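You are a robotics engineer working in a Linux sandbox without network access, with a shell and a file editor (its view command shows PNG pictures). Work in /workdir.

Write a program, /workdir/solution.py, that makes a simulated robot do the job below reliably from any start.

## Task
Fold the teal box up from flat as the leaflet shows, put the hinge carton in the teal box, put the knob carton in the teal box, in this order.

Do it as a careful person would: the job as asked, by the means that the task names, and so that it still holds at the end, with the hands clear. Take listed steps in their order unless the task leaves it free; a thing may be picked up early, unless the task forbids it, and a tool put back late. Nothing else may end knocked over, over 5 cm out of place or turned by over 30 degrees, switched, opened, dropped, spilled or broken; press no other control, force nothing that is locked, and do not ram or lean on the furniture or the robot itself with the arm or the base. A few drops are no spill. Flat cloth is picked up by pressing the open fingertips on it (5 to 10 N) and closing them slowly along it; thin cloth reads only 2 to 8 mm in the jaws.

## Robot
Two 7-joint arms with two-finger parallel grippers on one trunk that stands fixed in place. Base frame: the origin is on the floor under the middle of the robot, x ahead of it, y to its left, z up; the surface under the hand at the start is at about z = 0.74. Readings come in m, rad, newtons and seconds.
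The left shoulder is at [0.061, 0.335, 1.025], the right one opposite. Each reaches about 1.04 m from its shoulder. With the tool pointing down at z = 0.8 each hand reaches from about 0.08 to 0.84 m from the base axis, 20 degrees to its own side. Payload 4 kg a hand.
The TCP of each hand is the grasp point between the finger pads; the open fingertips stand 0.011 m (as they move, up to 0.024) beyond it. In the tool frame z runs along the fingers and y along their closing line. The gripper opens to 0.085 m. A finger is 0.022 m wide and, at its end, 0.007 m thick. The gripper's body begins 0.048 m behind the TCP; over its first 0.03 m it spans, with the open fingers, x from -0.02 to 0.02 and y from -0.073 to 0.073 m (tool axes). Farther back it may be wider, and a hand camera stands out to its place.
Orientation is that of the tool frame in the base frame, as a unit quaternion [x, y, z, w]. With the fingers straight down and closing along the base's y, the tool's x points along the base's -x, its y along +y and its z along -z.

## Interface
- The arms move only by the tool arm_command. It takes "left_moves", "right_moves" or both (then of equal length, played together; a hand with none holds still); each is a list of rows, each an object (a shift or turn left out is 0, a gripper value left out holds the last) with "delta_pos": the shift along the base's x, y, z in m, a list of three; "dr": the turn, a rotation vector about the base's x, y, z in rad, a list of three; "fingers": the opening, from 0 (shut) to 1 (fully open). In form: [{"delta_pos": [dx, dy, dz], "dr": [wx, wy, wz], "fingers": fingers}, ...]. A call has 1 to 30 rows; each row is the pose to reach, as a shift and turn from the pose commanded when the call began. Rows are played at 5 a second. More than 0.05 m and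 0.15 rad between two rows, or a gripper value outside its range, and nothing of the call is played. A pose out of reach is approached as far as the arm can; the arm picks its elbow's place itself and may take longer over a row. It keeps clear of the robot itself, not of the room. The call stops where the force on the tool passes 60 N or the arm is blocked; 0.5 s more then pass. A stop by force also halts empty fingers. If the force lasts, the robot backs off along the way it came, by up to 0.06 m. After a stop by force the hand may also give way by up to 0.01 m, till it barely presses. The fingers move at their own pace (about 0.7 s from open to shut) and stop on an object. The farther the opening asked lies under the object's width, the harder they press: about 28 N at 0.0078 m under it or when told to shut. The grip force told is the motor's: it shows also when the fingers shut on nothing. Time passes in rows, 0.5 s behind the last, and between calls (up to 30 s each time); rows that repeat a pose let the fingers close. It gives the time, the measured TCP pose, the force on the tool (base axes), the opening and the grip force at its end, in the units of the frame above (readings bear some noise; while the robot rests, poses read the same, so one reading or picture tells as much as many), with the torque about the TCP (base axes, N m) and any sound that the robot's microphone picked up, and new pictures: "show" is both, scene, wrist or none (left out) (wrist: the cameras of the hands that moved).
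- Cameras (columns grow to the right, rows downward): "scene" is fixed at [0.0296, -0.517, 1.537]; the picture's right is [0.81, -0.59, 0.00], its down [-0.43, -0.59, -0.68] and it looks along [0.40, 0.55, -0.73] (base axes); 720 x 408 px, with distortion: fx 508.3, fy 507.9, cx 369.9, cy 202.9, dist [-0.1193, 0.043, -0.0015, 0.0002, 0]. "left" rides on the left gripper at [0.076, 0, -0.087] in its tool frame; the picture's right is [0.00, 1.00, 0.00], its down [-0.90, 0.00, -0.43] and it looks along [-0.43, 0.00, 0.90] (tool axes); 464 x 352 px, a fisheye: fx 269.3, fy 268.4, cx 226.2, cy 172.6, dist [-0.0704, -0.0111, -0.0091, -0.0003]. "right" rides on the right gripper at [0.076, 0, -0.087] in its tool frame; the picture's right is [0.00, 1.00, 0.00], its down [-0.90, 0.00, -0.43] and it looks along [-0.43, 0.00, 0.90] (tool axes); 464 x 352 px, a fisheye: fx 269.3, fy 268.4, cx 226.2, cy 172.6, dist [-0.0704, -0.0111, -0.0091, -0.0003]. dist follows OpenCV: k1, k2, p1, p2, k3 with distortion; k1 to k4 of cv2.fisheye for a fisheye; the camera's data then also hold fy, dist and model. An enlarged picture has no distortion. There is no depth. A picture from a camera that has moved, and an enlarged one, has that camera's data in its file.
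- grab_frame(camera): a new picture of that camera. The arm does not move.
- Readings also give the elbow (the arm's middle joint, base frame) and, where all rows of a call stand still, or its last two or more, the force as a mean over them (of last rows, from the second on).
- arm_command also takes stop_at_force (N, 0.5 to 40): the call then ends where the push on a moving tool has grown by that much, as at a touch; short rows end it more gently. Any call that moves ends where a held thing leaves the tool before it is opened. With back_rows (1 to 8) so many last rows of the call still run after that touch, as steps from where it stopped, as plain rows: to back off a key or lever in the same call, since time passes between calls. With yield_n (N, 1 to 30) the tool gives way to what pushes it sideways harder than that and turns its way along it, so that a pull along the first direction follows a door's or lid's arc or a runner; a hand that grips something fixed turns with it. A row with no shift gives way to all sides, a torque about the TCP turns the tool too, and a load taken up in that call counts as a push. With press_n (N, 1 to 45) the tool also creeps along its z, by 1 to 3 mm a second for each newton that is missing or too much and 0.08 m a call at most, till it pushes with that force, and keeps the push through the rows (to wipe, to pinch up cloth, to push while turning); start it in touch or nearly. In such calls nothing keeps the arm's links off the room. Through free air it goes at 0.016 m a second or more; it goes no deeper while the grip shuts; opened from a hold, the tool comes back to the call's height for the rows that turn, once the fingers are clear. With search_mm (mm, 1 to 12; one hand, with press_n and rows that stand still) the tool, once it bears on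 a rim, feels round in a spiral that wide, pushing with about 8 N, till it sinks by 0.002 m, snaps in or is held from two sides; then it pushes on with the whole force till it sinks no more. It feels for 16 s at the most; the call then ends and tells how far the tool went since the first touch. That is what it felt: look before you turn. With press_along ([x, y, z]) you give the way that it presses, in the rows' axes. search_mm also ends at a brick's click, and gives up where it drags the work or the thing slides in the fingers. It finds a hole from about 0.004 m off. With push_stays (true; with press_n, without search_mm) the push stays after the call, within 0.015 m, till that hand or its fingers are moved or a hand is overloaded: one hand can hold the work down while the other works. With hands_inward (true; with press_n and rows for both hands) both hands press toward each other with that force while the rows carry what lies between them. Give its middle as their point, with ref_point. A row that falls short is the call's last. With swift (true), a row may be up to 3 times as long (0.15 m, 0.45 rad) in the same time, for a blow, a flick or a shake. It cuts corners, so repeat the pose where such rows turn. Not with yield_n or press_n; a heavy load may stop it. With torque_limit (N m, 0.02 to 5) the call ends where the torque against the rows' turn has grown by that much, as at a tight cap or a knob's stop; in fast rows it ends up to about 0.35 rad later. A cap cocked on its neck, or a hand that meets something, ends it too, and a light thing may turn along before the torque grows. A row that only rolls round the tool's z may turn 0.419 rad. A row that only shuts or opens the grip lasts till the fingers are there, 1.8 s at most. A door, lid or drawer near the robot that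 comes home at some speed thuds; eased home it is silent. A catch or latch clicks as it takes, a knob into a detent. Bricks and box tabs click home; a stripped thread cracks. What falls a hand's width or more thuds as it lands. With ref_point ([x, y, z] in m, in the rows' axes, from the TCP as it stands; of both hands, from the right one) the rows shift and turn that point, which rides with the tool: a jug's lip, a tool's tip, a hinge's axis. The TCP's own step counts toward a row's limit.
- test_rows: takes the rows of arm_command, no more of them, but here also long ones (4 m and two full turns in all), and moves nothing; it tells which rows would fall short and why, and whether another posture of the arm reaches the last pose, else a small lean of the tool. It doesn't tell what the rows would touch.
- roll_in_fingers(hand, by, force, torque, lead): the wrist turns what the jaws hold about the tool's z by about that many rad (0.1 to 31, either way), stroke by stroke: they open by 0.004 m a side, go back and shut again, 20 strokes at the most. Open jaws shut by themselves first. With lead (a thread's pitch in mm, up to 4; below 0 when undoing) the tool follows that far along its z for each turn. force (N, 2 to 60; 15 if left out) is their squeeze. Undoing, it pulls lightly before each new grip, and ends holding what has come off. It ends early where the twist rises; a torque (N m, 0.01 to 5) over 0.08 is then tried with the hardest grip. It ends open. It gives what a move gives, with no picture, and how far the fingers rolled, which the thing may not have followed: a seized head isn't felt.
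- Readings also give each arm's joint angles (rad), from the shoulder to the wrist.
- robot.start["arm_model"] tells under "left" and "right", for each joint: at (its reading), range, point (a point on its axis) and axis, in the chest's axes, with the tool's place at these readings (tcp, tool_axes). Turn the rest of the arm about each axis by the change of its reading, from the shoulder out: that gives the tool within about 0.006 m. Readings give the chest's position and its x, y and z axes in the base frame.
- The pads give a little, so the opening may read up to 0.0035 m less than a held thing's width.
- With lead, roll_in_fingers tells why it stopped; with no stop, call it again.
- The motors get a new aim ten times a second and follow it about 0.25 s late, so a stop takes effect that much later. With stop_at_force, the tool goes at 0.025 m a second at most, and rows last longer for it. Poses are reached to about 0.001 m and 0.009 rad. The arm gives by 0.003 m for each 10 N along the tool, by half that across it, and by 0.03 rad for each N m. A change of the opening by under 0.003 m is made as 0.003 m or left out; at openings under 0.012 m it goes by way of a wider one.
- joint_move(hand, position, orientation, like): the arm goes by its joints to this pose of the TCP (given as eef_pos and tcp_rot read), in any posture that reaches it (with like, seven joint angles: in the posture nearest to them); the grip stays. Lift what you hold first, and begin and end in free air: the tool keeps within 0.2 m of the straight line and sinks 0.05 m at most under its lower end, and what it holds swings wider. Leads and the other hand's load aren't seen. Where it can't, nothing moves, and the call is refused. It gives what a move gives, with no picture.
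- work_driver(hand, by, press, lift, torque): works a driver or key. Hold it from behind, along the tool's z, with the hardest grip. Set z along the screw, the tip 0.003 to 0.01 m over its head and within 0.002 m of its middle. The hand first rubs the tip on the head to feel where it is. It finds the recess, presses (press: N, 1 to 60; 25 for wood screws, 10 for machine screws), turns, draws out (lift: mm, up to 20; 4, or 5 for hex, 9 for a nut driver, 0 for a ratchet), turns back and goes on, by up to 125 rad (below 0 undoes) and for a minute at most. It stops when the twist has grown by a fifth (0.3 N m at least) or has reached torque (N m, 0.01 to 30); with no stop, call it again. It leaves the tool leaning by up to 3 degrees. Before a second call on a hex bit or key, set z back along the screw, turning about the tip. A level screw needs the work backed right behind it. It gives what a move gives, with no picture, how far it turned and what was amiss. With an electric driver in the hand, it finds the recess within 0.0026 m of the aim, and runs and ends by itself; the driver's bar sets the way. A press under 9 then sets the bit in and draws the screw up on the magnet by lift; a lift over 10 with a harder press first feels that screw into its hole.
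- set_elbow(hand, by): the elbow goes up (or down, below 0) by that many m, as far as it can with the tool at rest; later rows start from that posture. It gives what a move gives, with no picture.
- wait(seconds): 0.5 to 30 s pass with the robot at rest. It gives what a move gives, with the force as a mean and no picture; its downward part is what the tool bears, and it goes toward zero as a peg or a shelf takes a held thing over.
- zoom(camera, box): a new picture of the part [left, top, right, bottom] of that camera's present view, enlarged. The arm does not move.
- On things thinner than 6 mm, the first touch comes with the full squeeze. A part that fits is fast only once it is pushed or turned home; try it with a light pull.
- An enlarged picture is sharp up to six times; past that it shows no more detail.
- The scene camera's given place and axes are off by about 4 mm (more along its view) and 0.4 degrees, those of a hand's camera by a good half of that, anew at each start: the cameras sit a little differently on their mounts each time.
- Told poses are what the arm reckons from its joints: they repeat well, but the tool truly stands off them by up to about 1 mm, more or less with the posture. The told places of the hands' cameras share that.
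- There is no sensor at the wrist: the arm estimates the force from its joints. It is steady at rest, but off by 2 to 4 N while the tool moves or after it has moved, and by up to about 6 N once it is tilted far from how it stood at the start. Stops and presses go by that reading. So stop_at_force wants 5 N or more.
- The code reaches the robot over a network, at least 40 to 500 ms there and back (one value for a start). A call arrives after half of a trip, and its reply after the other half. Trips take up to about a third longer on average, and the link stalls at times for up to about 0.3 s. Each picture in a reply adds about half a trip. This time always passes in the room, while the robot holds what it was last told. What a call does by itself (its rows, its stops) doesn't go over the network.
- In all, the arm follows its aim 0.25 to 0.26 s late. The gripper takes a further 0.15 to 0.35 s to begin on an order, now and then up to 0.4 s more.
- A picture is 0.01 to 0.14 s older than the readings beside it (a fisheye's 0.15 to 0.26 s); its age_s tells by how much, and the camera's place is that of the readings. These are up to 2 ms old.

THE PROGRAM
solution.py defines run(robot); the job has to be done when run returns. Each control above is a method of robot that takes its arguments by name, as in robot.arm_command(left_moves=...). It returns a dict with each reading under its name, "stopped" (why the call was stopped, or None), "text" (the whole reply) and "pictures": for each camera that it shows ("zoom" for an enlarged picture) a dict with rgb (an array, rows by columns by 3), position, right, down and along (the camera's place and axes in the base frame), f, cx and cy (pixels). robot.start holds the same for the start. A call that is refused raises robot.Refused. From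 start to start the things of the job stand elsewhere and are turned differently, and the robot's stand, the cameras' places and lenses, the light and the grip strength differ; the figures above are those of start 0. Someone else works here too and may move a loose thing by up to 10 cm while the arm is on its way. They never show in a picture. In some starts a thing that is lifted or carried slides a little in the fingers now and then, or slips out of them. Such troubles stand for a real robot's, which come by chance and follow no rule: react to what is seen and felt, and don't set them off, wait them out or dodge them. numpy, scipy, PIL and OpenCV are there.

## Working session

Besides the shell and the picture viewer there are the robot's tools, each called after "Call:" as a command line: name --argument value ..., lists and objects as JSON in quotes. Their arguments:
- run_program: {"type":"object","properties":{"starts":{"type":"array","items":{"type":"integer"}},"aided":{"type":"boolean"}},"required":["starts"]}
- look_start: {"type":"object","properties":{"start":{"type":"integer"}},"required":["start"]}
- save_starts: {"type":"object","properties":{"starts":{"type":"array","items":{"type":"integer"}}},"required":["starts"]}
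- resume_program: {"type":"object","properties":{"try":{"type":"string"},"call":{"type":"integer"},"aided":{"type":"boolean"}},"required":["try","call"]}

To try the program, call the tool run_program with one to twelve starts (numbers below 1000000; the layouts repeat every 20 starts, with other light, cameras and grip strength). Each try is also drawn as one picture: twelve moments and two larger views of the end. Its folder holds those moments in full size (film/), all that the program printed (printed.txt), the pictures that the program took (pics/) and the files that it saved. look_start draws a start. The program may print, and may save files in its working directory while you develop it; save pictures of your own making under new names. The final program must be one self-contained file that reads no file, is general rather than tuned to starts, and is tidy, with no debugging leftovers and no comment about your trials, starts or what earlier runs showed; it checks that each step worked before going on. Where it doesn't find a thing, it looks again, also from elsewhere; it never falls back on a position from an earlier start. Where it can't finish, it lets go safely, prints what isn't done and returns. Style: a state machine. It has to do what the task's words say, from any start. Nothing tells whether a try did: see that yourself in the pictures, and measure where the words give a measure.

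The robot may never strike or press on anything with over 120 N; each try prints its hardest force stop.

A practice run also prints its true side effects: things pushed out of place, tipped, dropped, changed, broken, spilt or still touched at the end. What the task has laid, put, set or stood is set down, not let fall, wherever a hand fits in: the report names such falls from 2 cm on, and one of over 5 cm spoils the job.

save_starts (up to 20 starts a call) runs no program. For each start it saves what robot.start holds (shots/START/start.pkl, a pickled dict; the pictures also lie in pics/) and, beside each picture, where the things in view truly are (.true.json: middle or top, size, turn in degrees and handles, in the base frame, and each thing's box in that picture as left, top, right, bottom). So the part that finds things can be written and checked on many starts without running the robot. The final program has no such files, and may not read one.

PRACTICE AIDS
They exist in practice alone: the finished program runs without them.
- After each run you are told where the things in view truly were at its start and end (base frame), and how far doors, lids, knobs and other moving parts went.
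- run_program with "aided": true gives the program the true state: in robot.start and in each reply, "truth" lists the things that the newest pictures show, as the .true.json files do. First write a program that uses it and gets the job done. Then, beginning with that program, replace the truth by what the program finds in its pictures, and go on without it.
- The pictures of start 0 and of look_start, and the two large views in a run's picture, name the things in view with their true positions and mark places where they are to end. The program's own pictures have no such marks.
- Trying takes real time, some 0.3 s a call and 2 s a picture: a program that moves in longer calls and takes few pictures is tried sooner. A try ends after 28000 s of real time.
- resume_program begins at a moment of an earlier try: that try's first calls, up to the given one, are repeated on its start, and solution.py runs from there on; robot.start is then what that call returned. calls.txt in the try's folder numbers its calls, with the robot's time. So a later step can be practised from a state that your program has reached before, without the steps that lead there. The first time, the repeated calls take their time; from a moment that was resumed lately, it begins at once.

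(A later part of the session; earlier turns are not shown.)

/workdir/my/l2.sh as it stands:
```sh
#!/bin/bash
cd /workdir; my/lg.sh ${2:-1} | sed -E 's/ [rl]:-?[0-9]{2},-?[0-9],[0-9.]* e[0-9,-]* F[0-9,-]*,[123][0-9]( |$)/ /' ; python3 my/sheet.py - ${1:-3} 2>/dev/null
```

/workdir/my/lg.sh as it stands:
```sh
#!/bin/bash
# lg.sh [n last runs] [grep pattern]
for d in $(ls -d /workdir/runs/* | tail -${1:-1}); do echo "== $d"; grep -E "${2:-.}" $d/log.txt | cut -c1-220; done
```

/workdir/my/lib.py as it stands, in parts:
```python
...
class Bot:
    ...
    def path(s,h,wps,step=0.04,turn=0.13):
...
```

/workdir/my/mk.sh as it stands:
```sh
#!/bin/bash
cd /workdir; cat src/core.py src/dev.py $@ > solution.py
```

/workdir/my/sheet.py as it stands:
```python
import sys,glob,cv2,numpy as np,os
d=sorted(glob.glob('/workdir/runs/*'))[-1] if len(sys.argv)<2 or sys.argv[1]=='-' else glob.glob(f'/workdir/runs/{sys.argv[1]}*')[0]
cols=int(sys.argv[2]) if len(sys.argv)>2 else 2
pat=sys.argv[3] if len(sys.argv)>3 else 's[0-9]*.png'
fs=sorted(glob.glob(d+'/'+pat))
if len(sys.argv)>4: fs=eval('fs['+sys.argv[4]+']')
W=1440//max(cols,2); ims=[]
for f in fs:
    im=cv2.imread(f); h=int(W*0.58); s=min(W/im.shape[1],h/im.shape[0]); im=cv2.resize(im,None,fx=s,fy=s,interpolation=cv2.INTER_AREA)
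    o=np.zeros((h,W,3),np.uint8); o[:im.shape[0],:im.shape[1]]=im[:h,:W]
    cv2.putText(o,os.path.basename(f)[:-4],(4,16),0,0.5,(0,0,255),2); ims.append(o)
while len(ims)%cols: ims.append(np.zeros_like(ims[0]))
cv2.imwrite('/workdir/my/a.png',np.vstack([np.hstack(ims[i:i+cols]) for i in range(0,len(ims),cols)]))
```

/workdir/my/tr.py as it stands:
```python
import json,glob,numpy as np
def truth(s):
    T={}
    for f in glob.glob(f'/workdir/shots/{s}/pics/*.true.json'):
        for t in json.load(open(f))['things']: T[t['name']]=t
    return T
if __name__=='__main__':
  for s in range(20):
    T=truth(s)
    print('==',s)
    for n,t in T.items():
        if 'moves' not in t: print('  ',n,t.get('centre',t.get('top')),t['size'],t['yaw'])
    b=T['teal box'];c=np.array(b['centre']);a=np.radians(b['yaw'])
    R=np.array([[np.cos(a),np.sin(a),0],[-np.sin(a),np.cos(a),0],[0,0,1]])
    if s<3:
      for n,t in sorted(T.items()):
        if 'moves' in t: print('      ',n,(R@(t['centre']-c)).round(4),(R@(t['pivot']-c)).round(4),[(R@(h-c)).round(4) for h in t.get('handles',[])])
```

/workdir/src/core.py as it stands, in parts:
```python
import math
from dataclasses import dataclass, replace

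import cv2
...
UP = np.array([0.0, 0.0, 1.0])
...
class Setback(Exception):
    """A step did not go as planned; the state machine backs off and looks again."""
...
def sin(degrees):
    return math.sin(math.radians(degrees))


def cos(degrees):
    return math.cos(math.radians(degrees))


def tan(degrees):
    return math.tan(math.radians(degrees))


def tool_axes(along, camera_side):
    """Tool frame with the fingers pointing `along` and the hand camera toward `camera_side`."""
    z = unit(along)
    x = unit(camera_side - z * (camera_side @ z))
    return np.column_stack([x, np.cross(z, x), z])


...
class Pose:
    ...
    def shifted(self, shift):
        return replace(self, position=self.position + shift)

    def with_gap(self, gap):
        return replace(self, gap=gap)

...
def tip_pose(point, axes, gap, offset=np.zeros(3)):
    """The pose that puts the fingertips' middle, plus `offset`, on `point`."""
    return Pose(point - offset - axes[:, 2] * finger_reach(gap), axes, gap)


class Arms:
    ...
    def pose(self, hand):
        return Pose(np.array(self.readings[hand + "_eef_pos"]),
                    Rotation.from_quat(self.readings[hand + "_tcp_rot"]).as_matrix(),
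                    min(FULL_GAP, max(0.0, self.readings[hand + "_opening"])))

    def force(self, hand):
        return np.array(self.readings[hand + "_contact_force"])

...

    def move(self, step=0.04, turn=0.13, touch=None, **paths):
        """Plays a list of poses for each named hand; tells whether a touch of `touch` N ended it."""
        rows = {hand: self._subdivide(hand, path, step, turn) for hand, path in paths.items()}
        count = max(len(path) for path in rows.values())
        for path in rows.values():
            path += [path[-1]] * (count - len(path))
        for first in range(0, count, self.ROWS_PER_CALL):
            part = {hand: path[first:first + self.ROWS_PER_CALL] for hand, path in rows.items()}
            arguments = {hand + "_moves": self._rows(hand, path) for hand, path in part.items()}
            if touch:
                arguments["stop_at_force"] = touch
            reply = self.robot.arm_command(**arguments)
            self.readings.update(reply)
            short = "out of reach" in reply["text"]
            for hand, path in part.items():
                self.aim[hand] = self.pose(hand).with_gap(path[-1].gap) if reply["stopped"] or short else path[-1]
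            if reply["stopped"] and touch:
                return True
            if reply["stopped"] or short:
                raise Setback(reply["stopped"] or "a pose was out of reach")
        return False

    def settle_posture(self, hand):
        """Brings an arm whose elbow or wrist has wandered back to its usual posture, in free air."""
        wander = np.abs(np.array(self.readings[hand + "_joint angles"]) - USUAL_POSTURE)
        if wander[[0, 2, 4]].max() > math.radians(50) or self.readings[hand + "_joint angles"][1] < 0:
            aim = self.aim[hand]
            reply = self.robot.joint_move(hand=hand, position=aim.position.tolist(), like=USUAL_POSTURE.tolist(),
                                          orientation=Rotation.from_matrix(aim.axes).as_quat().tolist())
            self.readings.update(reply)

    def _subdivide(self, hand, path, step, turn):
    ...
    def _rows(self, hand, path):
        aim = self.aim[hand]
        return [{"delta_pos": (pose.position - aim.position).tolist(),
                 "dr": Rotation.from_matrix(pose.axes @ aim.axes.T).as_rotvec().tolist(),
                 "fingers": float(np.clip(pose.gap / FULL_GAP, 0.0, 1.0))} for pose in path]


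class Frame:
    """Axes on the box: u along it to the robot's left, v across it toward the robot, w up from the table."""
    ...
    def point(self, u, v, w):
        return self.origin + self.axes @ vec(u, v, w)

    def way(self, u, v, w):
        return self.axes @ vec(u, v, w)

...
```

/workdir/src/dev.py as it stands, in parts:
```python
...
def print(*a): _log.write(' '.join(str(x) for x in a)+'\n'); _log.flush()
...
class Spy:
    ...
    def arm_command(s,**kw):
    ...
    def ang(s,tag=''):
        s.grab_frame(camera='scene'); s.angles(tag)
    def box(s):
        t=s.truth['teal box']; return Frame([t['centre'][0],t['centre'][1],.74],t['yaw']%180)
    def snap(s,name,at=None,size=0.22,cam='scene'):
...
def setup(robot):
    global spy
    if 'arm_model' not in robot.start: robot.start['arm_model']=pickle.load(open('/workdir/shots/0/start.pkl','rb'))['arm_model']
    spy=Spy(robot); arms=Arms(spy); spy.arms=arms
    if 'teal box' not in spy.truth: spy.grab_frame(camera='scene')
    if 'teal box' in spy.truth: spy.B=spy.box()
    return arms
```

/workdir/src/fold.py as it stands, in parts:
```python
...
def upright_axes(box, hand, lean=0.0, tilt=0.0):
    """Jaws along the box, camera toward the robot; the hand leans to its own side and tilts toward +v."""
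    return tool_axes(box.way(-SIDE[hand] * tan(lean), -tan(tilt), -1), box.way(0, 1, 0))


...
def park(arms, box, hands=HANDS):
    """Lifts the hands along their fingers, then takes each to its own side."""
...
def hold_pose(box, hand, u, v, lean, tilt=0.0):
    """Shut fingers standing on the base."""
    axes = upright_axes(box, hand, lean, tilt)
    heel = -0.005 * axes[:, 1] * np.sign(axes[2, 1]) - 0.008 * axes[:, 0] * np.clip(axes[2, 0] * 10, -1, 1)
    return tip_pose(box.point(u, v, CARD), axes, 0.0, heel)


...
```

```bash
cd /workdir && cat my/ov.py; python3 - <<'E'
import pickle
s=pickle.load(open('shots/13/start.pkl','rb'))
print(s.keys())
for k,p in s['pictures'].items():
    print(k,{a:(b if a!='rgb' else b.shape) for a,b in p.items()})
E
cat runs/025_start13/calls.txt | cut -c1-80 | sed -n '1,8p;110,125p'
```

```text
import sys,glob,pickle,cv2,numpy as np,itertools
sys.path.insert(0,'/workdir/my'); from hand import *
from scipy.spatial.transform import Rotation as Rot
d=sorted(glob.glob('/workdir/runs/*'))[-1]; ims=[]
for f in sorted(glob.glob(d+'/s*.pkl')):
    p,r,_=pickle.load(open(f,'rb')); im=p['rgb'][:,:,::-1].copy()
    R=Rot.from_quat(r['right_tcp_rot']).as_matrix(); P=np.array(r['right_eef_pos'])
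    for b in hand_boxes(r['right_opening']):
        c=np.array(list(itertools.product(b[0:2],b[2:4],b[4:6])))@R.T+P-p['position']; z=c@p['along']
        uv=np.c_[p['cx']+p['f']*(c@p['right'])/z,p['cy']+p['f']*(c@p['down'])/z]
        cv2.polylines(im,[cv2.convexHull(uv.round().astype(np.int32))],True,(0,255,0),1)
    o=np.zeros((411,720,3),np.uint8); o[:im.shape[0],:im.shape[1]]=im[:411,:720]; ims.append(o)
cv2.imwrite('/workdir/my/a.png',np.vstack([np.hstack(ims[i:i+2]) for i in range(0,len(ims),2)]))
dict_keys(['stopped', 'text', 't', 'left_eef_pos', 'left_tcp_rot', 'left_contact_force', 'left_ft_torque', 'left_opening', 'left_finger_force', 'left_joint angles', 'left_elbow', 'right_eef_pos', 'right_tcp_rot', 'right_contact_force', 'right_ft_torque', 'right_opening', 'right_finger_force', 'right_joint angles', 'right_elbow', 'chest position', 'chest axes', 'pictures', 'arm_model'])
scene {'position': array([ 0.171 , -0.7487,  1.3358]), 'right': array([ 0.931 , -0.3651,  0.    ]), 'down': array([-0.2011, -0.5129, -0.8346]), 'along': array([ 0.3047,  0.777 , -0.5509]), 'f': 508.3, 'cx': 369.9, 'cy': 202.9, 'fy': 507.9, 'dist': array([-0.1193,  0.043 , -0.0015,  0.0002,  0.    ]), 'model': 'radial', 'age_s': 0.114, 'rgb': (408, 720, 3)}
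right {'position': array([ 0.3479, -0.1799,  1.163 ]), 'right': array([0.0014, 1.    , 0.0016]), 'down': array([ 0.9033, -0.0019,  0.4292]), 'along': array([ 4.292e-01,  8.000e-04, -9.033e-01]), 'f': 269.3, 'cx': 226.2, 'cy': 172.6, 'fy': 268.4, 'dist': array([-0.0704, -0.0111, -0.0091, -0.0003]), 'model': 'fisheye', 'age_s': 0.184, 'rgb': (352, 464, 3)}
left {'position': array([0.4102, 0.2415, 1.1511]), 'right': array([ 9.e-04,  1.e+00, -1.e-04]), 'down': array([ 9.035e-01, -8.000e-04,  4.286e-01]), 'along': array([ 4.286e-01, -4.000e-04, -9.035e-01]), 'f': 269.3, 'cx': 226.2, 'cy': 172.6, 'fy': 268.4, 'dist': array([-0.0704, -0.0111, -0.0091, -0.0003]), 'model': 'fisheye', 'age_s': 0.212, 'rgb': (352, 464, 3)}
1 2.0 s arm_command
2 7.1 s arm_command
3 9.6 s arm_command
4 12.1 s arm_command
5 13.2 s arm_command
6 14.9 s arm_command
7 16.6 s arm_command
8 19.6 s arm_command
110 240.0 s grab_frame
111 241.7 s arm_command
112 242.1 s grab_frame
113 243.6 s arm_command
114 244.0 s grab_frame
115 245.5 s arm_command
116 245.9 s grab_frame
117 247.8 s arm_command
118 248.2 s grab_frame
119 249.7 s arm_command
120 250.2 s grab_frame
121 251.6 s arm_command
122 252.1 s grab_frame
123 253.3 s arm_command
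124 253.7 s grab_frame
125 255.0 s arm_command
```

```bash
cd /workdir && cat > src/picture.py <<'E'


class Picture:
    """A camera picture that knows where points of the room fall in it."""

    def __init__(self, data):
        self.data = data
        self.rgb = data["rgb"]
        self.position = np.array(data["position"], float)
        self.axes = np.column_stack([data["right"], data["down"], data["along"]])

    def project(self, points):
        """Pixel (column, row) of each point; NaN where the camera cannot see it."""
        local = (np.asarray(points, float) - self.position) @ self.axes
        depth = np.maximum(local[..., 2], 1e-6)
        x, y = local[..., 0] / depth, local[..., 1] / depth
        square = x * x + y * y
        dist = self.data.get("dist")
        if dist is None:
            seen = local[..., 2] > 0
        elif self.data["model"] == "fisheye":
            radius = np.sqrt(square) + 1e-12
            angle = np.arctan(radius)
            scale = angle * np.polyval([*dist[::-1], 1.0], angle * angle) / radius
            x, y, seen = x * scale, y * scale, angle < 1.25
        else:
            k1, k2, p1, p2, k3 = dist
            scale = np.polyval([k3, k2, k1, 1.0], square)
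            x, y = (x * scale + 2 * p1 * x * y + p2 * (square + 2 * x * x),
                    y * scale + 2 * p2 * x * y + p1 * (square + 2 * y * y))
            seen = square < 1.2
        pixels = np.stack([self.data["cx"] + self.data["f"] * x,
                           self.data["cy"] + self.data.get("fy", self.data["f"]) * y], axis=-1)
        return np.where(seen[..., None], pixels, np.nan)

    def sample(self, image, points, outside=np.nan):
        """The values of `image`, which is as large as the picture, at these points of the room."""
        pixels = np.nan_to_num(self.project(points), nan=-9.0)
        return ndimage.map_coordinates(image, [pixels[..., 1], pixels[..., 0]], order=1, cval=outside)
E
cat > my/rect.py <<'E'
import sys,pickle; sys.path.insert(0,'/workdir/my')
exec(open('/workdir/src/core.py').read()+open('/workdir/src/picture.py').read())
from tr import truth
def rect(P,B,w=.003,ur=(-.26,.26),vr=(-.15,.15),res=.0005):
    U,V=np.meshgrid(np.arange(ur[1],ur[0],-res),np.arange(vr[0],vr[1],res))
    pts=B.origin+np.stack([U,V,U*0+w],-1)@B.axes.T
    return np.dstack([P.sample(P.rgb[...,c].astype(float),pts,0) for c in (2,1,0)]).astype(np.uint8)
if __name__=='__main__':
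    s=int(sys.argv[1]); st=pickle.load(open(f'/workdir/shots/{s}/start.pkl','rb')); t=truth(s)['teal box']
    B=Frame([*t['centre'][:2],.74],t['yaw']%180)
    im=rect(Picture(st['pictures'][sys.argv[2]]),B,ur=(0.06,.26),res=.00025,vr=(-.14,.14))
    for u in np.arange(.06,.261,.02): cv2.line(im,(int((.26-u)/.00025),0),(int((.26-u)/.00025),2000),(0,0,255),1)
    for v in np.arange(-.14,.141,.02): cv2.line(im,(0,int((v+.14)/.00025)),(2000,int((v+.14)/.00025)),(0,0,255),1)
    cv2.imwrite('/workdir/my/a.png',cv2.resize(np.rot90(im),None,fx=.8,fy=.8,interpolation=cv2.INTER_AREA))
E
python3 my/rect.py 13 left
```

```text
(no output)
```

View /workdir/my/a.png

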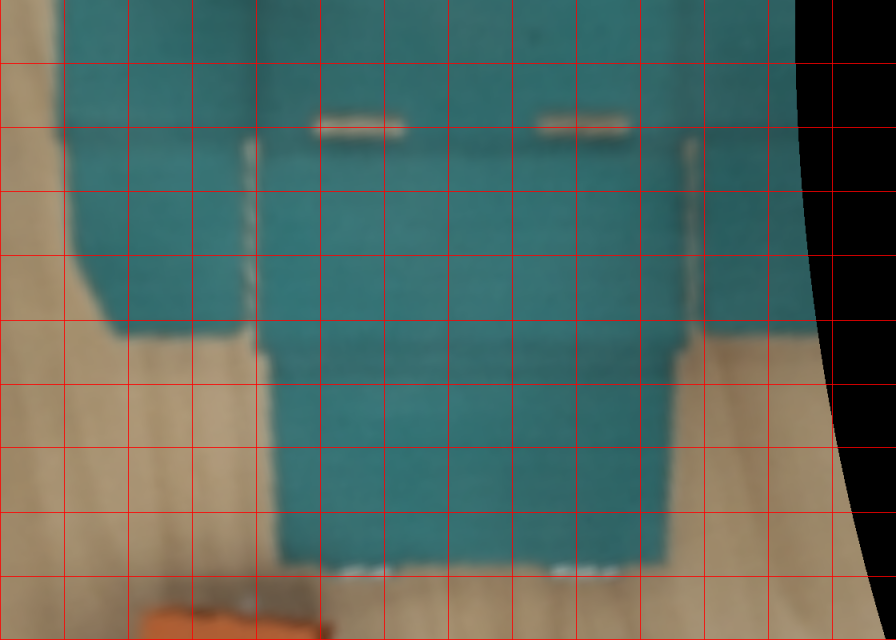

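```bash
cd /workdir
python3 - <<'E'
import re
s=open('/workdir/src/core.py').read()
a=s.index('    def move(self'); b=s.index('    def settle_posture')
s=s[:a]+'''    def move(self, step=0.04, turn=0.13, touch=None, carrying=False, **paths):
        """Plays a list of poses for each named hand; tells whether a touch of `touch` N ended it."""
        rows = {hand: self._subdivide(hand, path, step, turn) for hand, path in paths.items()}
        count = max(len(path) for path in rows.values())
        for path in rows.values():
            path += [path[-1]] * (count - len(path))
        for first in range(0, count, self.ROWS_PER_CALL):
            part = {hand: path[first:first + self.ROWS_PER_CALL] for hand, path in rows.items()}
            arguments = {hand + "_moves": self._rows(hand, path) for hand, path in part.items()}
            if touch:
                arguments["stop_at_force"] = touch
            reply = self.robot.arm_command(**arguments)
            self.readings.update(reply)
            stop = reply["stopped"] or ("a pose was out of reach" if "out of reach" in reply["text"] else None)
            for hand, path in part.items():
                self.aim[hand] = self.pose(hand).with_gap(path[-1].gap) if stop else path[-1]
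            if not stop:
                continue
            if "left the tool" in stop and not carrying:
                played = first + int(re.search(r"row (\\d+)", reply["text"]).group(1)) - 1
                return self.move(step, turn, touch, **{hand: path[played:] for hand, path in rows.items()})
            if touch and reply["stopped"] and "left the tool" not in stop:
                return True
            raise Setback(stop)
        return False

'''+s[b:]
s=s.replace('import math\n','import math\nimport re\n',1)
open('/workdir/src/core.py','w').write(s)
E
cat > my/e.py <<'E'
def run(robot):
    arms=setup(robot); box=spy.B
    hand='left'; own=1; outward=box.way(own,0,0); g='right'
    def inner_finger(u, w, gap, lean=0.0):
        axes = upright_axes(box, hand, lean)
        return tip_pose(box.point(own * u, 0, w), axes, gap, (-outward * cos(lean) + UP * sin(lean)) * gap / 2)
    arms.aim[hand]=inner_finger(0.07, 0.045, 0.04, 6)
    arms.aim[g]=hold_pose(box, g, -own * 0.05, 0, 20).shifted(-UP*.015)
    park(arms,box,(g,)); spy.ang('left')
    axes=tool_axes(box.way(own*tan(8),0,-1),outward)
    def ears(w,gap): return tip_pose(box.point(-own*.107,0,w),axes,gap)
    arms.move(**{g:[replace(ears(.2,.07),position=arms.aim[g].position),ears(.12,.07),ears(.08,.07)]})
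    for w,gap in ((.064,.07),(.06,.07),(.056,.07),(.053,.07)):
        arms.move(step=.003,**{g:[ears(w,gap)]*2}); spy.ang()
    print('MARK',spy.n)
    for u, w, gap, lean in ((0.078, 0.036, 0.032, 3), (0.088, 0.03, 0.022, 0), (0.097, 0.028, 0.013, 0), (0.1, 0.028, 0.008, 0),(.104,.028,0)+(0,)):
        arms.move(step=0.005, **{hand: [inner_finger(u, w, gap, lean)]*2})
        spy.ang()
    arms.move(**{hand: [inner_finger(.09, .028, .03)]*3}); spy.ang()
    park(arms,box); spy.snap('end')
E
my/mk.sh src/fold.py my/e.py
```

```text
(no output)
```

Call:
resume_program --try "025" --call 118 --aided true

```text
refused: try: one of 016_start13, 017_start13, 018_start13, 019_start13, 020_start13, 021_start13, 022_start13, 023_start13, 024_start13, 025_start13, 026_start13, 027_start13
```

```bash
cd /workdir && my/lg.sh
```

```text
== /workdir/runs/027_start13
#1 r:-100,0,140.7 e-1,0,1 F1,1,-1 
#2 r:-162,0,221.9 e-1,0,0 F1,-1,0 
#3 r:-169,0,221.1 e0,0,1 F0,-1,0 
  > left d0,0,0.0  Fw=77 LFe=90 LNe=90 Liw=114 Low=90 Lwt=10 Nw=77 RFe=83 RNe=85
#5 r:-108,0,80.2 e0,0,0 F1,0,1 o74.8 
#6 r:-108,0,73.2 e-1,0,1 F1,-1,0 o74.8 
  >  d0,0,0.0  Fw=77 LFe=90 LNe=90 Liw=115 Low=90 Lwt=9 Nw=77 RFe=83 RNe=85
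#8 r:-108,0,68.4 e0,0,1 F1,-1,0 o74.8 
  >  d0,0,0.0  Fw=77 LFe=90 LNe=90 Liw=115 Low=90 Lwt=9 Nw=77 RFe=83 RNe=85
#10 r:-108,0,66.3 e0,0,0 F1,-1,0 o64.7 
  >  d0,0,0.0  Fw=77 LFe=90 LNe=90 Liw=115 Low=90 Lwt=9 Nw=77 RFe=83 RNe=85
#12 r:-108,0,64.0 e-1,0,1 F1,0,0 o54.8 
  >  d0,0,0.0  Fw=78 LFe=90 LNe=90 Liw=115 Low=90 Lwt=9 Nw=77 RFe=83 RNe=84
#14 r:-108,0,62.1 e-1,0,1 F1,-1,1 o46.7 
  >  d0,0,0.0  Fw=80 LFe=90 LNe=90 Liw=115 Low=90 Lwt=9 Nw=79 RFe=83 RNe=84
#16 r:-108,0,61.2 e-1,0,1 F1,0,-1 o39.7 
  >  d0,0,0.0  Fw=80 LFe=90 LNe=90 Liw=115 Low=90 Lwt=9 Nw=79 RFe=82 RNe=84
MARK 17
#18 l:92,0,38.7 e-1,-1,4 F-2,-1,3 o31.3  stopped in row 3 (left hand): the held thing left the tool; the commanded pose is now the measured one
```

Call:
resume_program --try "025_start13" --call 118 --aided true

```text
start 13: the program ran to its end; ended at 288 s after 29 calls; force stops 0; side effects: kit box right side is still touched; kit box right inner is still touched; picture: runs/028_start13/film.png
truly, at the start (base frame, m): teal box middle [0.391, 0.001, 0.741], turned 77.0 degrees; hinge carton middle [0.53, 0.279, 0.754], turned 161.0 degrees; teal box inside top [0.387, 0.002, 0.743], turned 77.0 degrees; knob carton middle [0.512, -0.33, 0.754], turned -22.0 degrees; teal box right inner wall middle [0.438, 0.205, 0.741], turned to 0.0 degrees (shut 90.0, open 0.0); teal box right wall top middle [0.43, 0.172, 0.741], turned to 0.0 degrees (shut 90.0, open 0.0); teal box left front ear middle [0.456, -0.152, 0.741], turned to 0.0 degrees (shut 90.0, open 0.0); teal box left wall top middle [0.352, -0.169, 0.741], turned to 0.0 degrees (shut 90.0, open 0.0); teal box left outer wall middle [0.36, -0.135, 0.741], turned to 0.0 degrees (shut 90.0, open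 0.0); teal box left inner wall middle [0.345, -0.203, 0.741], turned to 0.0 degrees (shut 90.0, open 0.0); teal box right outer wall middle [0.423, 0.138, 0.741], turned to 0.0 degrees (shut 90.0, open 0.0); teal box right front ear middle [0.516, 0.111, 0.741], turned to 0.0 degrees (shut 90.0, open 0.0); teal box right back ear middle [0.327, 0.154, 0.741], turned to 0.0 degrees (shut 90.0, open 0.0); teal box front wall middle [0.487, -0.021, 0.741], turned to 0.0 degrees (shut 90.0, open 0.0); teal box left back ear middle [0.267, -0.108, 0.741], turned to 0.0 degrees (shut 90.0, open 0.0); leaflet middle [0.723, -0.162, 0.873], turned -87.0 degrees
truly, at the end (base frame, m): teal box middle [0.416, 0.107, 0.851], turned 79.0 degrees; hinge carton middle [0.53, 0.279, 0.754], turned 161.0 degrees; teal box inside top [0.412, 0.107, 0.852], turned 79.0 degrees; knob carton middle [0.512, -0.33, 0.754], turned -22.0 degrees; teal box right wall top middle [0.429, 0.174, 0.973], turned to -13.0 degrees (shut 90.0, open 0.0); teal box right inner wall middle [0.425, 0.153, 0.954], turned to 129.0 degrees (shut 90.0, open 0.0); teal box right outer wall middle [0.432, 0.185, 0.94], turned to 77.1 degrees (shut 90.0, open 0.0); teal box right front ear middle [0.468, 0.169, 0.936], turned to 87.8 degrees (shut 90.0, open 0.0); teal box right back ear middle [0.392, 0.181, 0.933], turned to 95.7 degrees (shut 90.0, open 0.0); teal box back wall middle [0.346, 0.104, 0.877], turned to 87.2 degrees (shut 90.0, open 0.0); teal box front wall middle [0.48, 0.077, 0.877], turned to 85.2 degrees (shut 90.0, open 0.0); teal box left front ear middle [0.433, -0.008, 0.818], turned to 80.7 degrees (shut 90.0, open 0.0); teal box left back ear middle [0.357, 0.009, 0.818], turned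 to 83.2 degrees (shut 90.0, open 0.0); teal box left inner wall middle [0.38, -0.072, 0.752], turned to 3.4 degrees (shut 90.0, open 0.0); teal box left wall top middle [0.386, -0.041, 0.763], turned to 3.8 degrees (shut 90.0, open 0.0); teal box left outer wall middle [0.392, -0.01, 0.778], turned to 7.5 degrees (shut 90.0, open 0.0)
truly, parts that move: teal box right inner wall turns from 90 (shut) to 0 (open) degrees: 0 at the start, 0 to 140.3 on the way, 129 at the end; teal box right wall top turns from 90 (shut) to 0 (open) degrees: 0 at the start, -13 to 51 on the way, -13 at the end; teal box left front ear turns from 90 (shut) to 0 (open) degrees: 0 at the start, 0 to 83.2 on the way, 80.7 at the end; teal box left wall top turns from 90 (shut) to 0 (open) degrees: 0 at the start, 0 to 3.8 on the way, 3.8 at the end; teal box left outer wall turns from 90 (shut) to 0 (open) degrees: 0 at the start, 0 to 7.5 on the way, 7.5 at the end; teal box left inner wall turns from 90 (shut) to 0 (open) degrees: 0 at the start, 0 to 3.4 on the way, 3.4 at the end; teal box right outer wall turns from 90 (shut) to 0 (open) degrees: 0 at the start, 0 to 90.5 on the way, 77.1 at the end; teal box right front ear turns from 90 (shut) to 0 (open) degrees: 0 at the start, 0 to 90.2 on the way, 87.8 at the end
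```

```bash
cd /workdir && my/lg.sh
```

```text
== /workdir/runs/028_start13
#1 r:-100,0,140.5 e0,0,0 F1,1,0 
#2 r:-161,0,222.1 e0,0,1 F1,-1,0 
#3 r:-170,0,220.8 e0,0,1 F0,0,0 
  > left d0,0,0.0  Fw=77 LFe=90 LNe=90 Liw=114 Low=90 Lwt=10 Nw=77 RFe=83 RNe=85
#5 r:-107,0,80.9 e-1,0,1 F1,0,1 o69.9 
#6 r:-107,0,66.2 e0,0,2 F0,0,5 o69.9 
  >  d0,0,0.0  Fw=78 LFe=90 LNe=90 Liw=115 Low=90 Lwt=9 Nw=77 RFe=83 RNe=85
#8 r:-107,0,63.3 e0,0,3 F0,-1,7 o71.3 
  >  d0,0,0.0  Fw=82 LFe=90 LNe=90 Liw=115 Low=90 Lwt=9 Nw=81 RFe=83 RNe=86
#10 r:-106,0,59.8 e0,-1,3 F1,-1,7 o72.5 
  >  d0,0,0.0  Fw=86 LFe=90 LNe=90 Liw=115 Low=90 Lwt=9 Nw=85 RFe=83 RNe=86
#12 r:-107,0,56.8 e0,-1,3 F0,0,7 o73.7 
  >  d0,0,0.0  Fw=89 LFe=90 LNe=90 Liw=115 Low=90 Lwt=9 Nw=88 RFe=82 RNe=85
MARK 13
#14 l:94,0,36.2 e0,-1,1 F-1,-2,2 o31.9 r:-107,0,56.6 e0,-1,2 F0,-1,6 o73.7 
  >  d0,0,0.0  Fw=89 LFe=90 LNe=90 Liw=131 Low=90 Lwt=9 Nw=88 RFe=82 RNe=85
#16 l:97,0,33.0 e-1,-1,3 F-3,0,6 o24.1 r:-107,0,56.6 e-1,-1,2 F0,0,6 o73.7 
  >  d0,0,0.0  Fw=89 LFe=90 LNe=90 Liw=140 Low=90 Lwt=11 Nw=88 RFe=82 RNe=84
#18 l:99,0,32.1 e-4,-1,4 F-7,0,6 o20.3 r:-107,0,56.6 e-1,-1,2 F0,0,8 o73.7 
  >  d1,0,0.0  Fw=89 LFe=90 LNe=90 Liw=136 Low=90 Lwt=24 Nw=89 RFe=81 RNe=84
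#20 l:102,0,31.1 e-2,-1,3 F-4,-2,4 o15.9 r:-107,0,56.6 e-1,-1,2 F0,-1,6 o73.7 
  >  d1,0,0.0  Fw=89 LFe=90 LNe=90 Liw=131 Low=90 Lwt=37 Nw=89 RFe=81 RNe=84
#22 l:104,0,30.6 e0,-1,3 F-1,-3,5 o11.3 r:-107,0,56.5 e-1,-1,2 F0,-1,6 o73.7 
  >  d1,0,0.0  Fw=89 LFe=90 LNe=90 Liw=126 Low=90 Lwt=51 Nw=89 RFe=81 RNe=84
#24 l:104,0,28.9 e-1,0,1 F-2,-1,3 o30.4 r:-107,0,56.4 e-1,-1,2 F0,0,6 o73.7 
  >  d1,0,0.0  Fw=89 LFe=90 LNe=90 Liw=120 Low=89 Lwt=40 Nw=89 RFe=81 RNe=84
#26 l:105,0,141.1 e0,0,1 F-3,-1,0 o30.7 r:-119,0,140.4 e-1,1,0 F0,0,0 o69.9 
#27 l:170,0,221.5 e1,0,1 F-3,-3,-1 o30.4 r:-167,0,229.3 e0,0,1 F1,-1,-1 o69.9 
#28 l:169,0,220.6 e0,0,1 F-1,-2,0 o20.0 r:-170,0,220.8 e0,0,1 F0,-1,0 
  > end d107,-1,0.0 tilt33 Fw=85 LFe=88 LNe=96 Liw=129 Low=77 Lwt=-13 Nw=87 RFe=81 RNe=83 Riw=3 Row=8 Rwt=4
```

```bash
cd /workdir && cat > my/e.py <<'E'
def run(robot):
    arms=setup(robot); box=spy.B
    hand='left'; own=1; outward=box.way(own,0,0); g='right'
    def inner_finger(u, w, gap, lean=0.0):
        axes = upright_axes(box, hand, lean)
        return tip_pose(box.point(own * u, 0, w), axes, gap, (-outward * cos(lean) + UP * sin(lean)) * gap / 2)
    arms.aim[hand]=inner_finger(0.103, 0.028, 0.0, 0)
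    axes=tool_axes(box.way(own*tan(8),0,-1),outward)
    def ears(w,gap): return tip_pose(box.point(-own*.107,0,w),axes,gap)
    arms.aim[g]=ears(.053,.07)
    spy.snap('pinch',box.point(.1,0,.04),.1)
    for w in (.024,.02,.016,.012,.008):
        arms.move(step=0.002, **{hand: [inner_finger(.104, w, 0)]*2})
        spy.ang(str(arms.readings['left_finger_force']))
    spy.snap('down',box.point(.1,0,.04),.1)
    arms.move(**{hand: [inner_finger(.104-.03, .02, .06)]*3}); spy.ang()
    spy.snap('open',box.point(.1,0,.04),.1)
E
my/mk.sh src/fold.py my/e.py
```

```text
(no output)
```

Call:
resume_program --try "028_start13" --call 141 --aided true

```text
start 13: the program ran to its end; ended at 294 s after 15 calls; force stops 0; side effects: kit box left front ear is still touched; kit box left back ear is still touched; kit box right inner is still touched; picture: runs/029_start13/film.png
truly, at the start (base frame, m): teal box middle [0.391, 0.001, 0.741], turned 77.0 degrees; hinge carton middle [0.53, 0.279, 0.754], turned 161.0 degrees; teal box inside top [0.387, 0.002, 0.743], turned 77.0 degrees; knob carton middle [0.512, -0.33, 0.754], turned -22.0 degrees; teal box right inner wall middle [0.438, 0.205, 0.741], turned to 0.0 degrees (shut 90.0, open 0.0); teal box right wall top middle [0.43, 0.172, 0.741], turned to 0.0 degrees (shut 90.0, open 0.0); teal box left front ear middle [0.456, -0.152, 0.741], turned to 0.0 degrees (shut 90.0, open 0.0); teal box left wall top middle [0.352, -0.169, 0.741], turned to 0.0 degrees (shut 90.0, open 0.0); teal box left outer wall middle [0.36, -0.135, 0.741], turned to 0.0 degrees (shut 90.0, open 0.0); teal box left inner wall middle [0.345, -0.203, 0.741], turned to 0.0 degrees (shut 90.0, open 0.0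); teal box right outer wall middle [0.423, 0.138, 0.741], turned to 0.0 degrees (shut 90.0, open 0.0); teal box right front ear middle [0.516, 0.111, 0.741], turned to 0.0 degrees (shut 90.0, open 0.0); teal box right back ear middle [0.327, 0.154, 0.741], turned to 0.0 degrees (shut 90.0, open 0.0); teal box front wall middle [0.487, -0.021, 0.741], turned to 0.0 degrees (shut 90.0, open 0.0); teal box left back ear middle [0.267, -0.108, 0.741], turned to 0.0 degrees (shut 90.0, open 0.0); leaflet middle [0.723, -0.162, 0.873], turned -87.0 degrees
truly, at the end (base frame, m): teal box middle [0.396, 0.003, 0.741], turned 79.0 degrees; hinge carton middle [0.53, 0.279, 0.754], turned 161.0 degrees; teal box inside top [0.392, 0.003, 0.743], turned 79.0 degrees; knob carton middle [0.512, -0.33, 0.754], turned -22.0 degrees; teal box right outer wall middle [0.417, 0.11, 0.773], turned to 87.7 degrees (shut 90.0, open 0.0); teal box right inner wall middle [0.413, 0.091, 0.783], turned to 105.5 degrees (shut 90.0, open 0.0); teal box right wall top middle [0.417, 0.109, 0.807], turned to 44.6 degrees (shut 90.0, open 0.0); teal box right back ear middle [0.38, 0.113, 0.772], turned to 89.4 degrees (shut 90.0, open 0.0); teal box left front ear middle [0.41, -0.112, 0.772], turned to 81.0 degrees (shut 90.0, open 0.0); teal box left back ear middle [0.337, -0.096, 0.772], turned to 83.8 degrees (shut 90.0, open 0.0); teal box left outer wall middle [0.368, -0.135, 0.742], turned to 0.0 degrees (shut 90.0, open 0.0); teal box left wall top middle [0.361, -0.169, 0.742], turned to -0.0 degrees (shut 90.0, open 0.0); teal box left inner wall middle [0.354, -0.202, 0.742], turned to 0.0 degrees (shut 90.0, open 0.0); teal box back wall middle [0.33, 0.016, 0.773], turned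 to 88.7 degrees (shut 90.0, open 0.0); teal box front wall middle [0.461, -0.011, 0.773], turned to 89.4 degrees (shut 90.0, open 0.0); leaflet middle [0.723, -0.162, 0.873], turned -87.0 degrees
truly, parts that move: teal box right inner wall turns from 90 (shut) to 0 (open) degrees: 0 at the start, 0 to 140.3 on the way, 105.5 at the end; teal box right wall top turns from 90 (shut) to 0 (open) degrees: 0 at the start, 0 to 61.5 on the way, 44.6 at the end; teal box left front ear turns from 90 (shut) to 0 (open) degrees: 0 at the start, 0 to 83.2 on the way, 81 at the end; teal box left wall top turns from 90 (shut) to 0 (open) degrees: 0 at the start, 0 to 0 on the way, -0 at the end; teal box left outer wall turns from 90 (shut) to 0 (open) degrees: 0 at the start, 0 to 0 on the way, 0 at the end; teal box left inner wall turns from 90 (shut) to 0 (open) degrees: 0 at the start, 0 to 0 on the way, 0 at the end; teal box right outer wall turns from 90 (shut) to 0 (open) degrees: 0 at the start, 0 to 90.5 on the way, 87.7 at the end; teal box right front ear turns from 90 (shut) to 0 (open) degrees: 0 at the start, 0 to 90.2 on the way, 89.4 at the end
```

```bash
cd /workdir && my/l2.sh 3
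```

```text
== /workdir/runs/029_start13
  > pinch d0,0,0.0  Fw=89 LFe=90 LNe=90 Liw=124 Low=90 Lwt=55 Nw=89 RFe=81 RNe=84
#2 l:104,-1,29.5 e1,-1,6 F0,0,13 o9.3 
  > 26.8 d0,0,0.0  Fw=89 LFe=90 LNe=90 Liw=121 Low=90 Lwt=58 Nw=89 RFe=81 RNe=84
#4 l:104,-1,29.5 e1,-1,10 F1,2,21 o9.3 
  > 25.8 d0,0,0.0  Fw=89 LFe=90 LNe=90 Liw=120 Low=90 Lwt=59 Nw=89 RFe=81 RNe=84
#6 l:104,-1,29.4 e1,-1,14 F3,4,31 o9.3 
  > 26.8 d0,0,0.0  Fw=89 LFe=90 LNe=90 Liw=120 Low=90 Lwt=60 Nw=89 RFe=81 RNe=84
#8 l:104,-1,28.3 e1,-1,16 F6,5,37 o9.3 
  > 26.3 d0,0,0.0  Fw=89 LFe=90 LNe=90 Liw=119 Low=90 Lwt=61 Nw=89 RFe=81 RNe=84
#10 l:104,-2,25.0 e0,-2,17 F4,4,37 o9.3 
  > 26.9 d0,-1,0.0  Fw=89 LFe=90 LNe=90 Liw=118 Low=90 Lwt=61 Nw=89 RFe=81 RNe=84
  > down d0,-1,0.0  Fw=89 LFe=90 LNe=90 Liw=118 Low=90 Lwt=62 Nw=89 RFe=81 RNe=84
#13 l:104,0,20.6 e0,0,1 F-1,-1,2 o60.0 r:-108,0,56.3 e-2,-1,2 F-1,0,6 o73.7 
  >  d0,-1,0.0  Fw=89 LFe=89 LNe=89 Liw=106 Low=88 Lwt=45 Nw=89 RFe=81 RNe=84
  > open d0,-1,0.0  Fw=89 LFe=89 LNe=89 Liw=106 Low=88 Lwt=45 Nw=89 RFe=81 RNe=84
```

View /workdir/my/a.png

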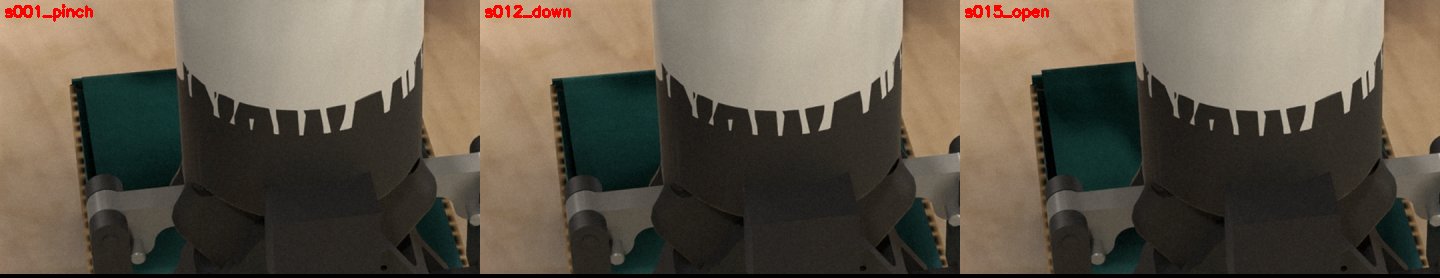

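```bash
cd /workdir && cat > my/e.py <<'E'
def run(robot):
    arms=setup(robot); box=spy.B
    hand='left'; own=1; outward=box.way(own,0,0); g='right'
    def inner_finger(u, w, gap, lean=0.0):
        axes = upright_axes(box, hand, lean)
        return tip_pose(box.point(own * u, 0, w), axes, gap, (-outward * cos(lean) + UP * sin(lean)) * gap / 2)
    arms.aim[hand]=inner_finger(0.104, 0.028, 0.0, 0)
    axes=tool_axes(box.way(own*tan(8),0,-1),outward)
    def ears(w,gap): return tip_pose(box.point(-own*.107,0,w),axes,gap)
    arms.aim[g]=ears(.053,.07)
    def P(w,gap,tilt=-28,v=.04): return tip_pose(box.point(own*.1046,v,w),upright_axes(box,hand,0,tilt),gap)
    arms.move(**{hand:[P(.03,.014,0,0)]*4}); spy.ang()
    arms.move(step=.005,turn=.05,**{hand:[P(.03,.014)]}); spy.ang()
    arms.move(**{hand:[P(.03,.011)]*4}); spy.ang()
    for w in (.026,.022,.018,.014,.01,.006,.002,-.002,-.006):
        arms.move(step=0.002, **{hand: [P(w,.011)]*2})
        spy.ang(str(arms.readings['left_finger_force']))
        if arms.force(hand)[2]>42: break
    arms.move(**{hand: [P(.02, .011)]*3}); spy.ang()
    arms.move(**{hand: [P(.02, .05)]*3}); spy.ang()
E
my/mk.sh src/fold.py my/e.py
```

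```text
(no output)
```

Call:
resume_program --try "028_start13" --call 141 --aided true

```text
start 13: the program ran to its end; ended at 312 s after 28 calls; force stops 0; side effects: kit box left front ear is still touched; kit box left back ear is still touched; kit box right inner is still touched; picture: runs/030_start13/film.png
truly, at the start (base frame, m): teal box middle [0.391, 0.001, 0.741], turned 77.0 degrees; hinge carton middle [0.53, 0.279, 0.754], turned 161.0 degrees; teal box inside top [0.387, 0.002, 0.743], turned 77.0 degrees; knob carton middle [0.512, -0.33, 0.754], turned -22.0 degrees; teal box right inner wall middle [0.438, 0.205, 0.741], turned to 0.0 degrees (shut 90.0, open 0.0); teal box right wall top middle [0.43, 0.172, 0.741], turned to 0.0 degrees (shut 90.0, open 0.0); teal box left front ear middle [0.456, -0.152, 0.741], turned to 0.0 degrees (shut 90.0, open 0.0); teal box left wall top middle [0.352, -0.169, 0.741], turned to 0.0 degrees (shut 90.0, open 0.0); teal box left outer wall middle [0.36, -0.135, 0.741], turned to 0.0 degrees (shut 90.0, open 0.0); teal box left inner wall middle [0.345, -0.203, 0.741], turned to 0.0 degrees (shut 90.0, open 0.0); teal box right outer wall middle [0.423, 0.138, 0.741], turned to 0.0 degrees (shut 90.0, open 0.0); teal box right front ear middle [0.516, 0.111, 0.741], turned to 0.0 degrees (shut 90.0, open 0.0); teal box right back ear middle [0.327, 0.154, 0.741], turned to 0.0 degrees (shut 90.0, open 0.0); teal box front wall middle [0.487, -0.021, 0.741], turned to 0.0 degrees (shut 90.0, open 0.0); teal box left back ear middle [0.267, -0.108, 0.741], turned to 0.0 degrees (shut 90.0, open 0.0); leaflet middle [0.723, -0.162, 0.873], turned -87.0 degrees
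truly, at the end (base frame, m): teal box middle [0.376, 0.008, 0.742], turned 85.0 degrees; hinge carton middle [0.53, 0.279, 0.754], turned 161.0 degrees; teal box inside top [0.372, 0.009, 0.743], turned 85.0 degrees; knob carton middle [0.512, -0.33, 0.754], turned -22.0 degrees; teal box right outer wall middle [0.385, 0.117, 0.773], turned to 88.2 degrees (shut 90.0, open 0.0); teal box right inner wall middle [0.383, 0.099, 0.782], turned to 107.1 degrees (shut 90.0, open 0.0); teal box right wall top middle [0.384, 0.116, 0.807], turned to 47.0 degrees (shut 90.0, open 0.0); teal box right back ear middle [0.348, 0.116, 0.772], turned to 89.5 degrees (shut 90.0, open 0.0); teal box left front ear middle [0.405, -0.108, 0.772], turned to 73.2 degrees (shut 90.0, open 0.0); teal box left back ear middle [0.33, -0.096, 0.772], turned to 84.8 degrees (shut 90.0, open 0.0); teal box left outer wall middle [0.365, -0.131, 0.742], turned to 0.8 degrees (shut 90.0, open 0.0); teal box left wall top middle [0.362, -0.166, 0.742], turned to -0.0 degrees (shut 90.0, open 0.0); teal box left inner wall middle [0.359, -0.2, 0.743], turned to 0.0 degrees (shut 90.0, open 0.0); teal box front wall middle [0.442, 0.003, 0.773], turned to 89.8 degrees (shut 90.0, open 0.0); teal box back wall middle [0.309, 0.014, 0.773], turned to 89.6 degrees (shut 90.0, open 0.0); leaflet middle [0.723, -0.162, 0.873], turned -87.0 degrees
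truly, parts that move: teal box right inner wall turns from 90 (shut) to 0 (open) degrees: 0 at the start, 0 to 126.6 on the way, 107.1 at the end; teal box right wall top turns from 90 (shut) to 0 (open) degrees: 0 at the start, 0 to 66.6 on the way, 47 at the end; teal box left front ear turns from 90 (shut) to 0 (open) degrees: 0 at the start, 0 to 81.2 on the way, 73.2 at the end; teal box left wall top turns from 90 (shut) to 0 (open) degrees: 0 at the start, 0 to 0 on the way, -0 at the end; teal box left outer wall turns from 90 (shut) to 0 (open) degrees: 0 at the start, 0 to 2.8 on the way, 0.8 at the end; teal box left inner wall turns from 90 (shut) to 0 (open) degrees: 0 at the start, 0 to 0 on the way, 0 at the end; teal box right outer wall turns from 90 (shut) to 0 (open) degrees: 0 at the start, 0 to 90.5 on the way, 88.2 at the end; teal box right front ear turns from 90 (shut) to 0 (open) degrees: 0 at the start, 0 to 90.1 on the way, 89.5 at the end
```

```bash
cd /workdir && my/lg.sh | sed -E 's/ r:-10[0-9],0,5[^ ]* e[^ ]* F[^ ]* o7[^ ]*//'
```

```text
== /workdir/runs/030_start13
#1 l:103,0,30.8 e-1,-1,1 F-3,-1,2 o14.5 
  >  d0,0,0.0  Fw=89 LFe=90 LNe=90 Liw=125 Low=90 Lwt=46 Nw=89 RFe=81 RNe=84
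#3 l:103,38,32.4 e-1,-1,2 F-3,-4,4 o16.5 
  >  d1,19,6.0  Fw=90 LFe=90 LNe=90 Liw=127 Low=90 Lwt=43 Nw=90 RFe=74 RNe=84
#5 l:103,38,31.9 e-1,-1,2 F-1,-5,3 o15.1 
  >  d1,19,6.0  Fw=90 LFe=90 LNe=90 Liw=126 Low=90 Lwt=46 Nw=90 RFe=74 RNe=84
#7 l:103,38,31.5 e0,-1,5 F1,-2,12 o14.8 
  > 7.7 d1,19,6.0  Fw=90 LFe=90 LNe=90 Liw=124 Low=90 Lwt=49 Nw=90 RFe=74 RNe=84
#9 l:104,39,26.7 e0,-1,5 F1,-1,9 o13.6 
  > 5.8 d1,19,6.0  Fw=90 LFe=90 LNe=90 Liw=123 Low=90 Lwt=54 Nw=90 RFe=74 RNe=84
#11 l:104,39,22.1 e0,-1,4 F1,-1,8 o13.3 
  > 5.2 d1,19,6.0  Fw=90 LFe=90 LNe=90 Liw=122 Low=90 Lwt=56 Nw=90 RFe=74 RNe=84
#13 l:105,39,18.1 e1,-1,4 F0,-3,8 o12.8 
  > 5.4 d1,19,6.0  Fw=90 LFe=90 LNe=90 Liw=121 Low=90 Lwt=57 Nw=90 RFe=74 RNe=84
#15 l:105,39,14.1 e1,-1,4 F3,0,9 o12.5 
  > 4.1 d1,19,6.0  Fw=90 LFe=90 LNe=90 Liw=120 Low=90 Lwt=58 Nw=90 RFe=74 RNe=84
#17 l:105,39,10.4 e1,0,4 F4,-2,9 o12.5 
  > 4.1 d1,19,6.0  Fw=90 LFe=90 LNe=90 Liw=120 Low=90 Lwt=59 Nw=90 RFe=74 RNe=84
#19 l:105,38,9.5 e1,-1,8 F5,0,17 o12.5 
  > 4.2 d1,19,6.0  Fw=90 LFe=90 LNe=90 Liw=120 Low=90 Lwt=60 Nw=90 RFe=74 RNe=84
#21 l:105,38,8.4 e1,-2,11 F6,2,24 o12.5 
  > 3.8 d1,19,6.0  Fw=90 LFe=90 LNe=90 Liw=118 Low=90 Lwt=62 Nw=90 RFe=74 RNe=84
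#23 l:105,37,7.6 e1,-2,14 F6,2,31 o12.8 
  > 4.8 d1,19,6.0  Fw=90 LFe=90 LNe=90 Liw=113 Low=90 Lwt=67 Nw=90 RFe=74 RNe=84
#25 l:104,39,20.3 e0,0,0 F-1,-1,-1 o11.9 
  >  d1,20,6.0 tilt3 Fw=90 LFe=90 LNe=90 Liw=119 Low=90 Lwt=61 Nw=90 RFe=77 RNe=87 Row=3
#27 l:102,39,21.5 e-2,-1,1 F-3,-2,0 o50.8 
  >  d1,20,6.0  Fw=90 LFe=90 LNe=90 Liw=107 Low=88 Lwt=47 Nw=90 RFe=73 RNe=85 Row=1
```

```bash
cd /workdir && cat > my/e.py <<'E'
def run(robot):
    arms=setup(robot); box=spy.B
    hand='left'; own=1; outward=box.way(own,0,0); g='right'
    def inner_finger(u, w, gap, lean=0.0):
        axes = upright_axes(box, hand, lean)
        return tip_pose(box.point(own * u, 0, w), axes, gap, (-outward * cos(lean) + UP * sin(lean)) * gap / 2)
    axes=tool_axes(box.way(own*tan(8),0,-1),outward)
    def ears(w,gap): return tip_pose(box.point(-own*.107,0,w),axes,gap)
    arms.aim[g]=ears(.053,.07)
    arms.move(**{hand:[inner_finger(.05,.025,.085,10)]}); spy.ang()
    arms.move(**{hand:[inner_finger(.04,.05,.085,15),inner_finger(.04,.1,.085,15)]}); spy.ang()
    arms.move(**{hand:[inner_finger(.103,.1,0,0)]*3}); spy.ang()
    print('MARK',spy.n)
    for w in (.075,.068,.064,.06,.056,.052,.048,.044,.04):
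        arms.move(step=0.004, **{hand: [inner_finger(.103,w,0)]*2})
        spy.ang()
        if arms.force(hand)[2]>42: break
    arms.move(**{hand:[inner_finger(.103,.1,0,0)]*3}); spy.ang()
E
my/mk.sh src/fold.py my/e.py
```

```text
(no output)
```

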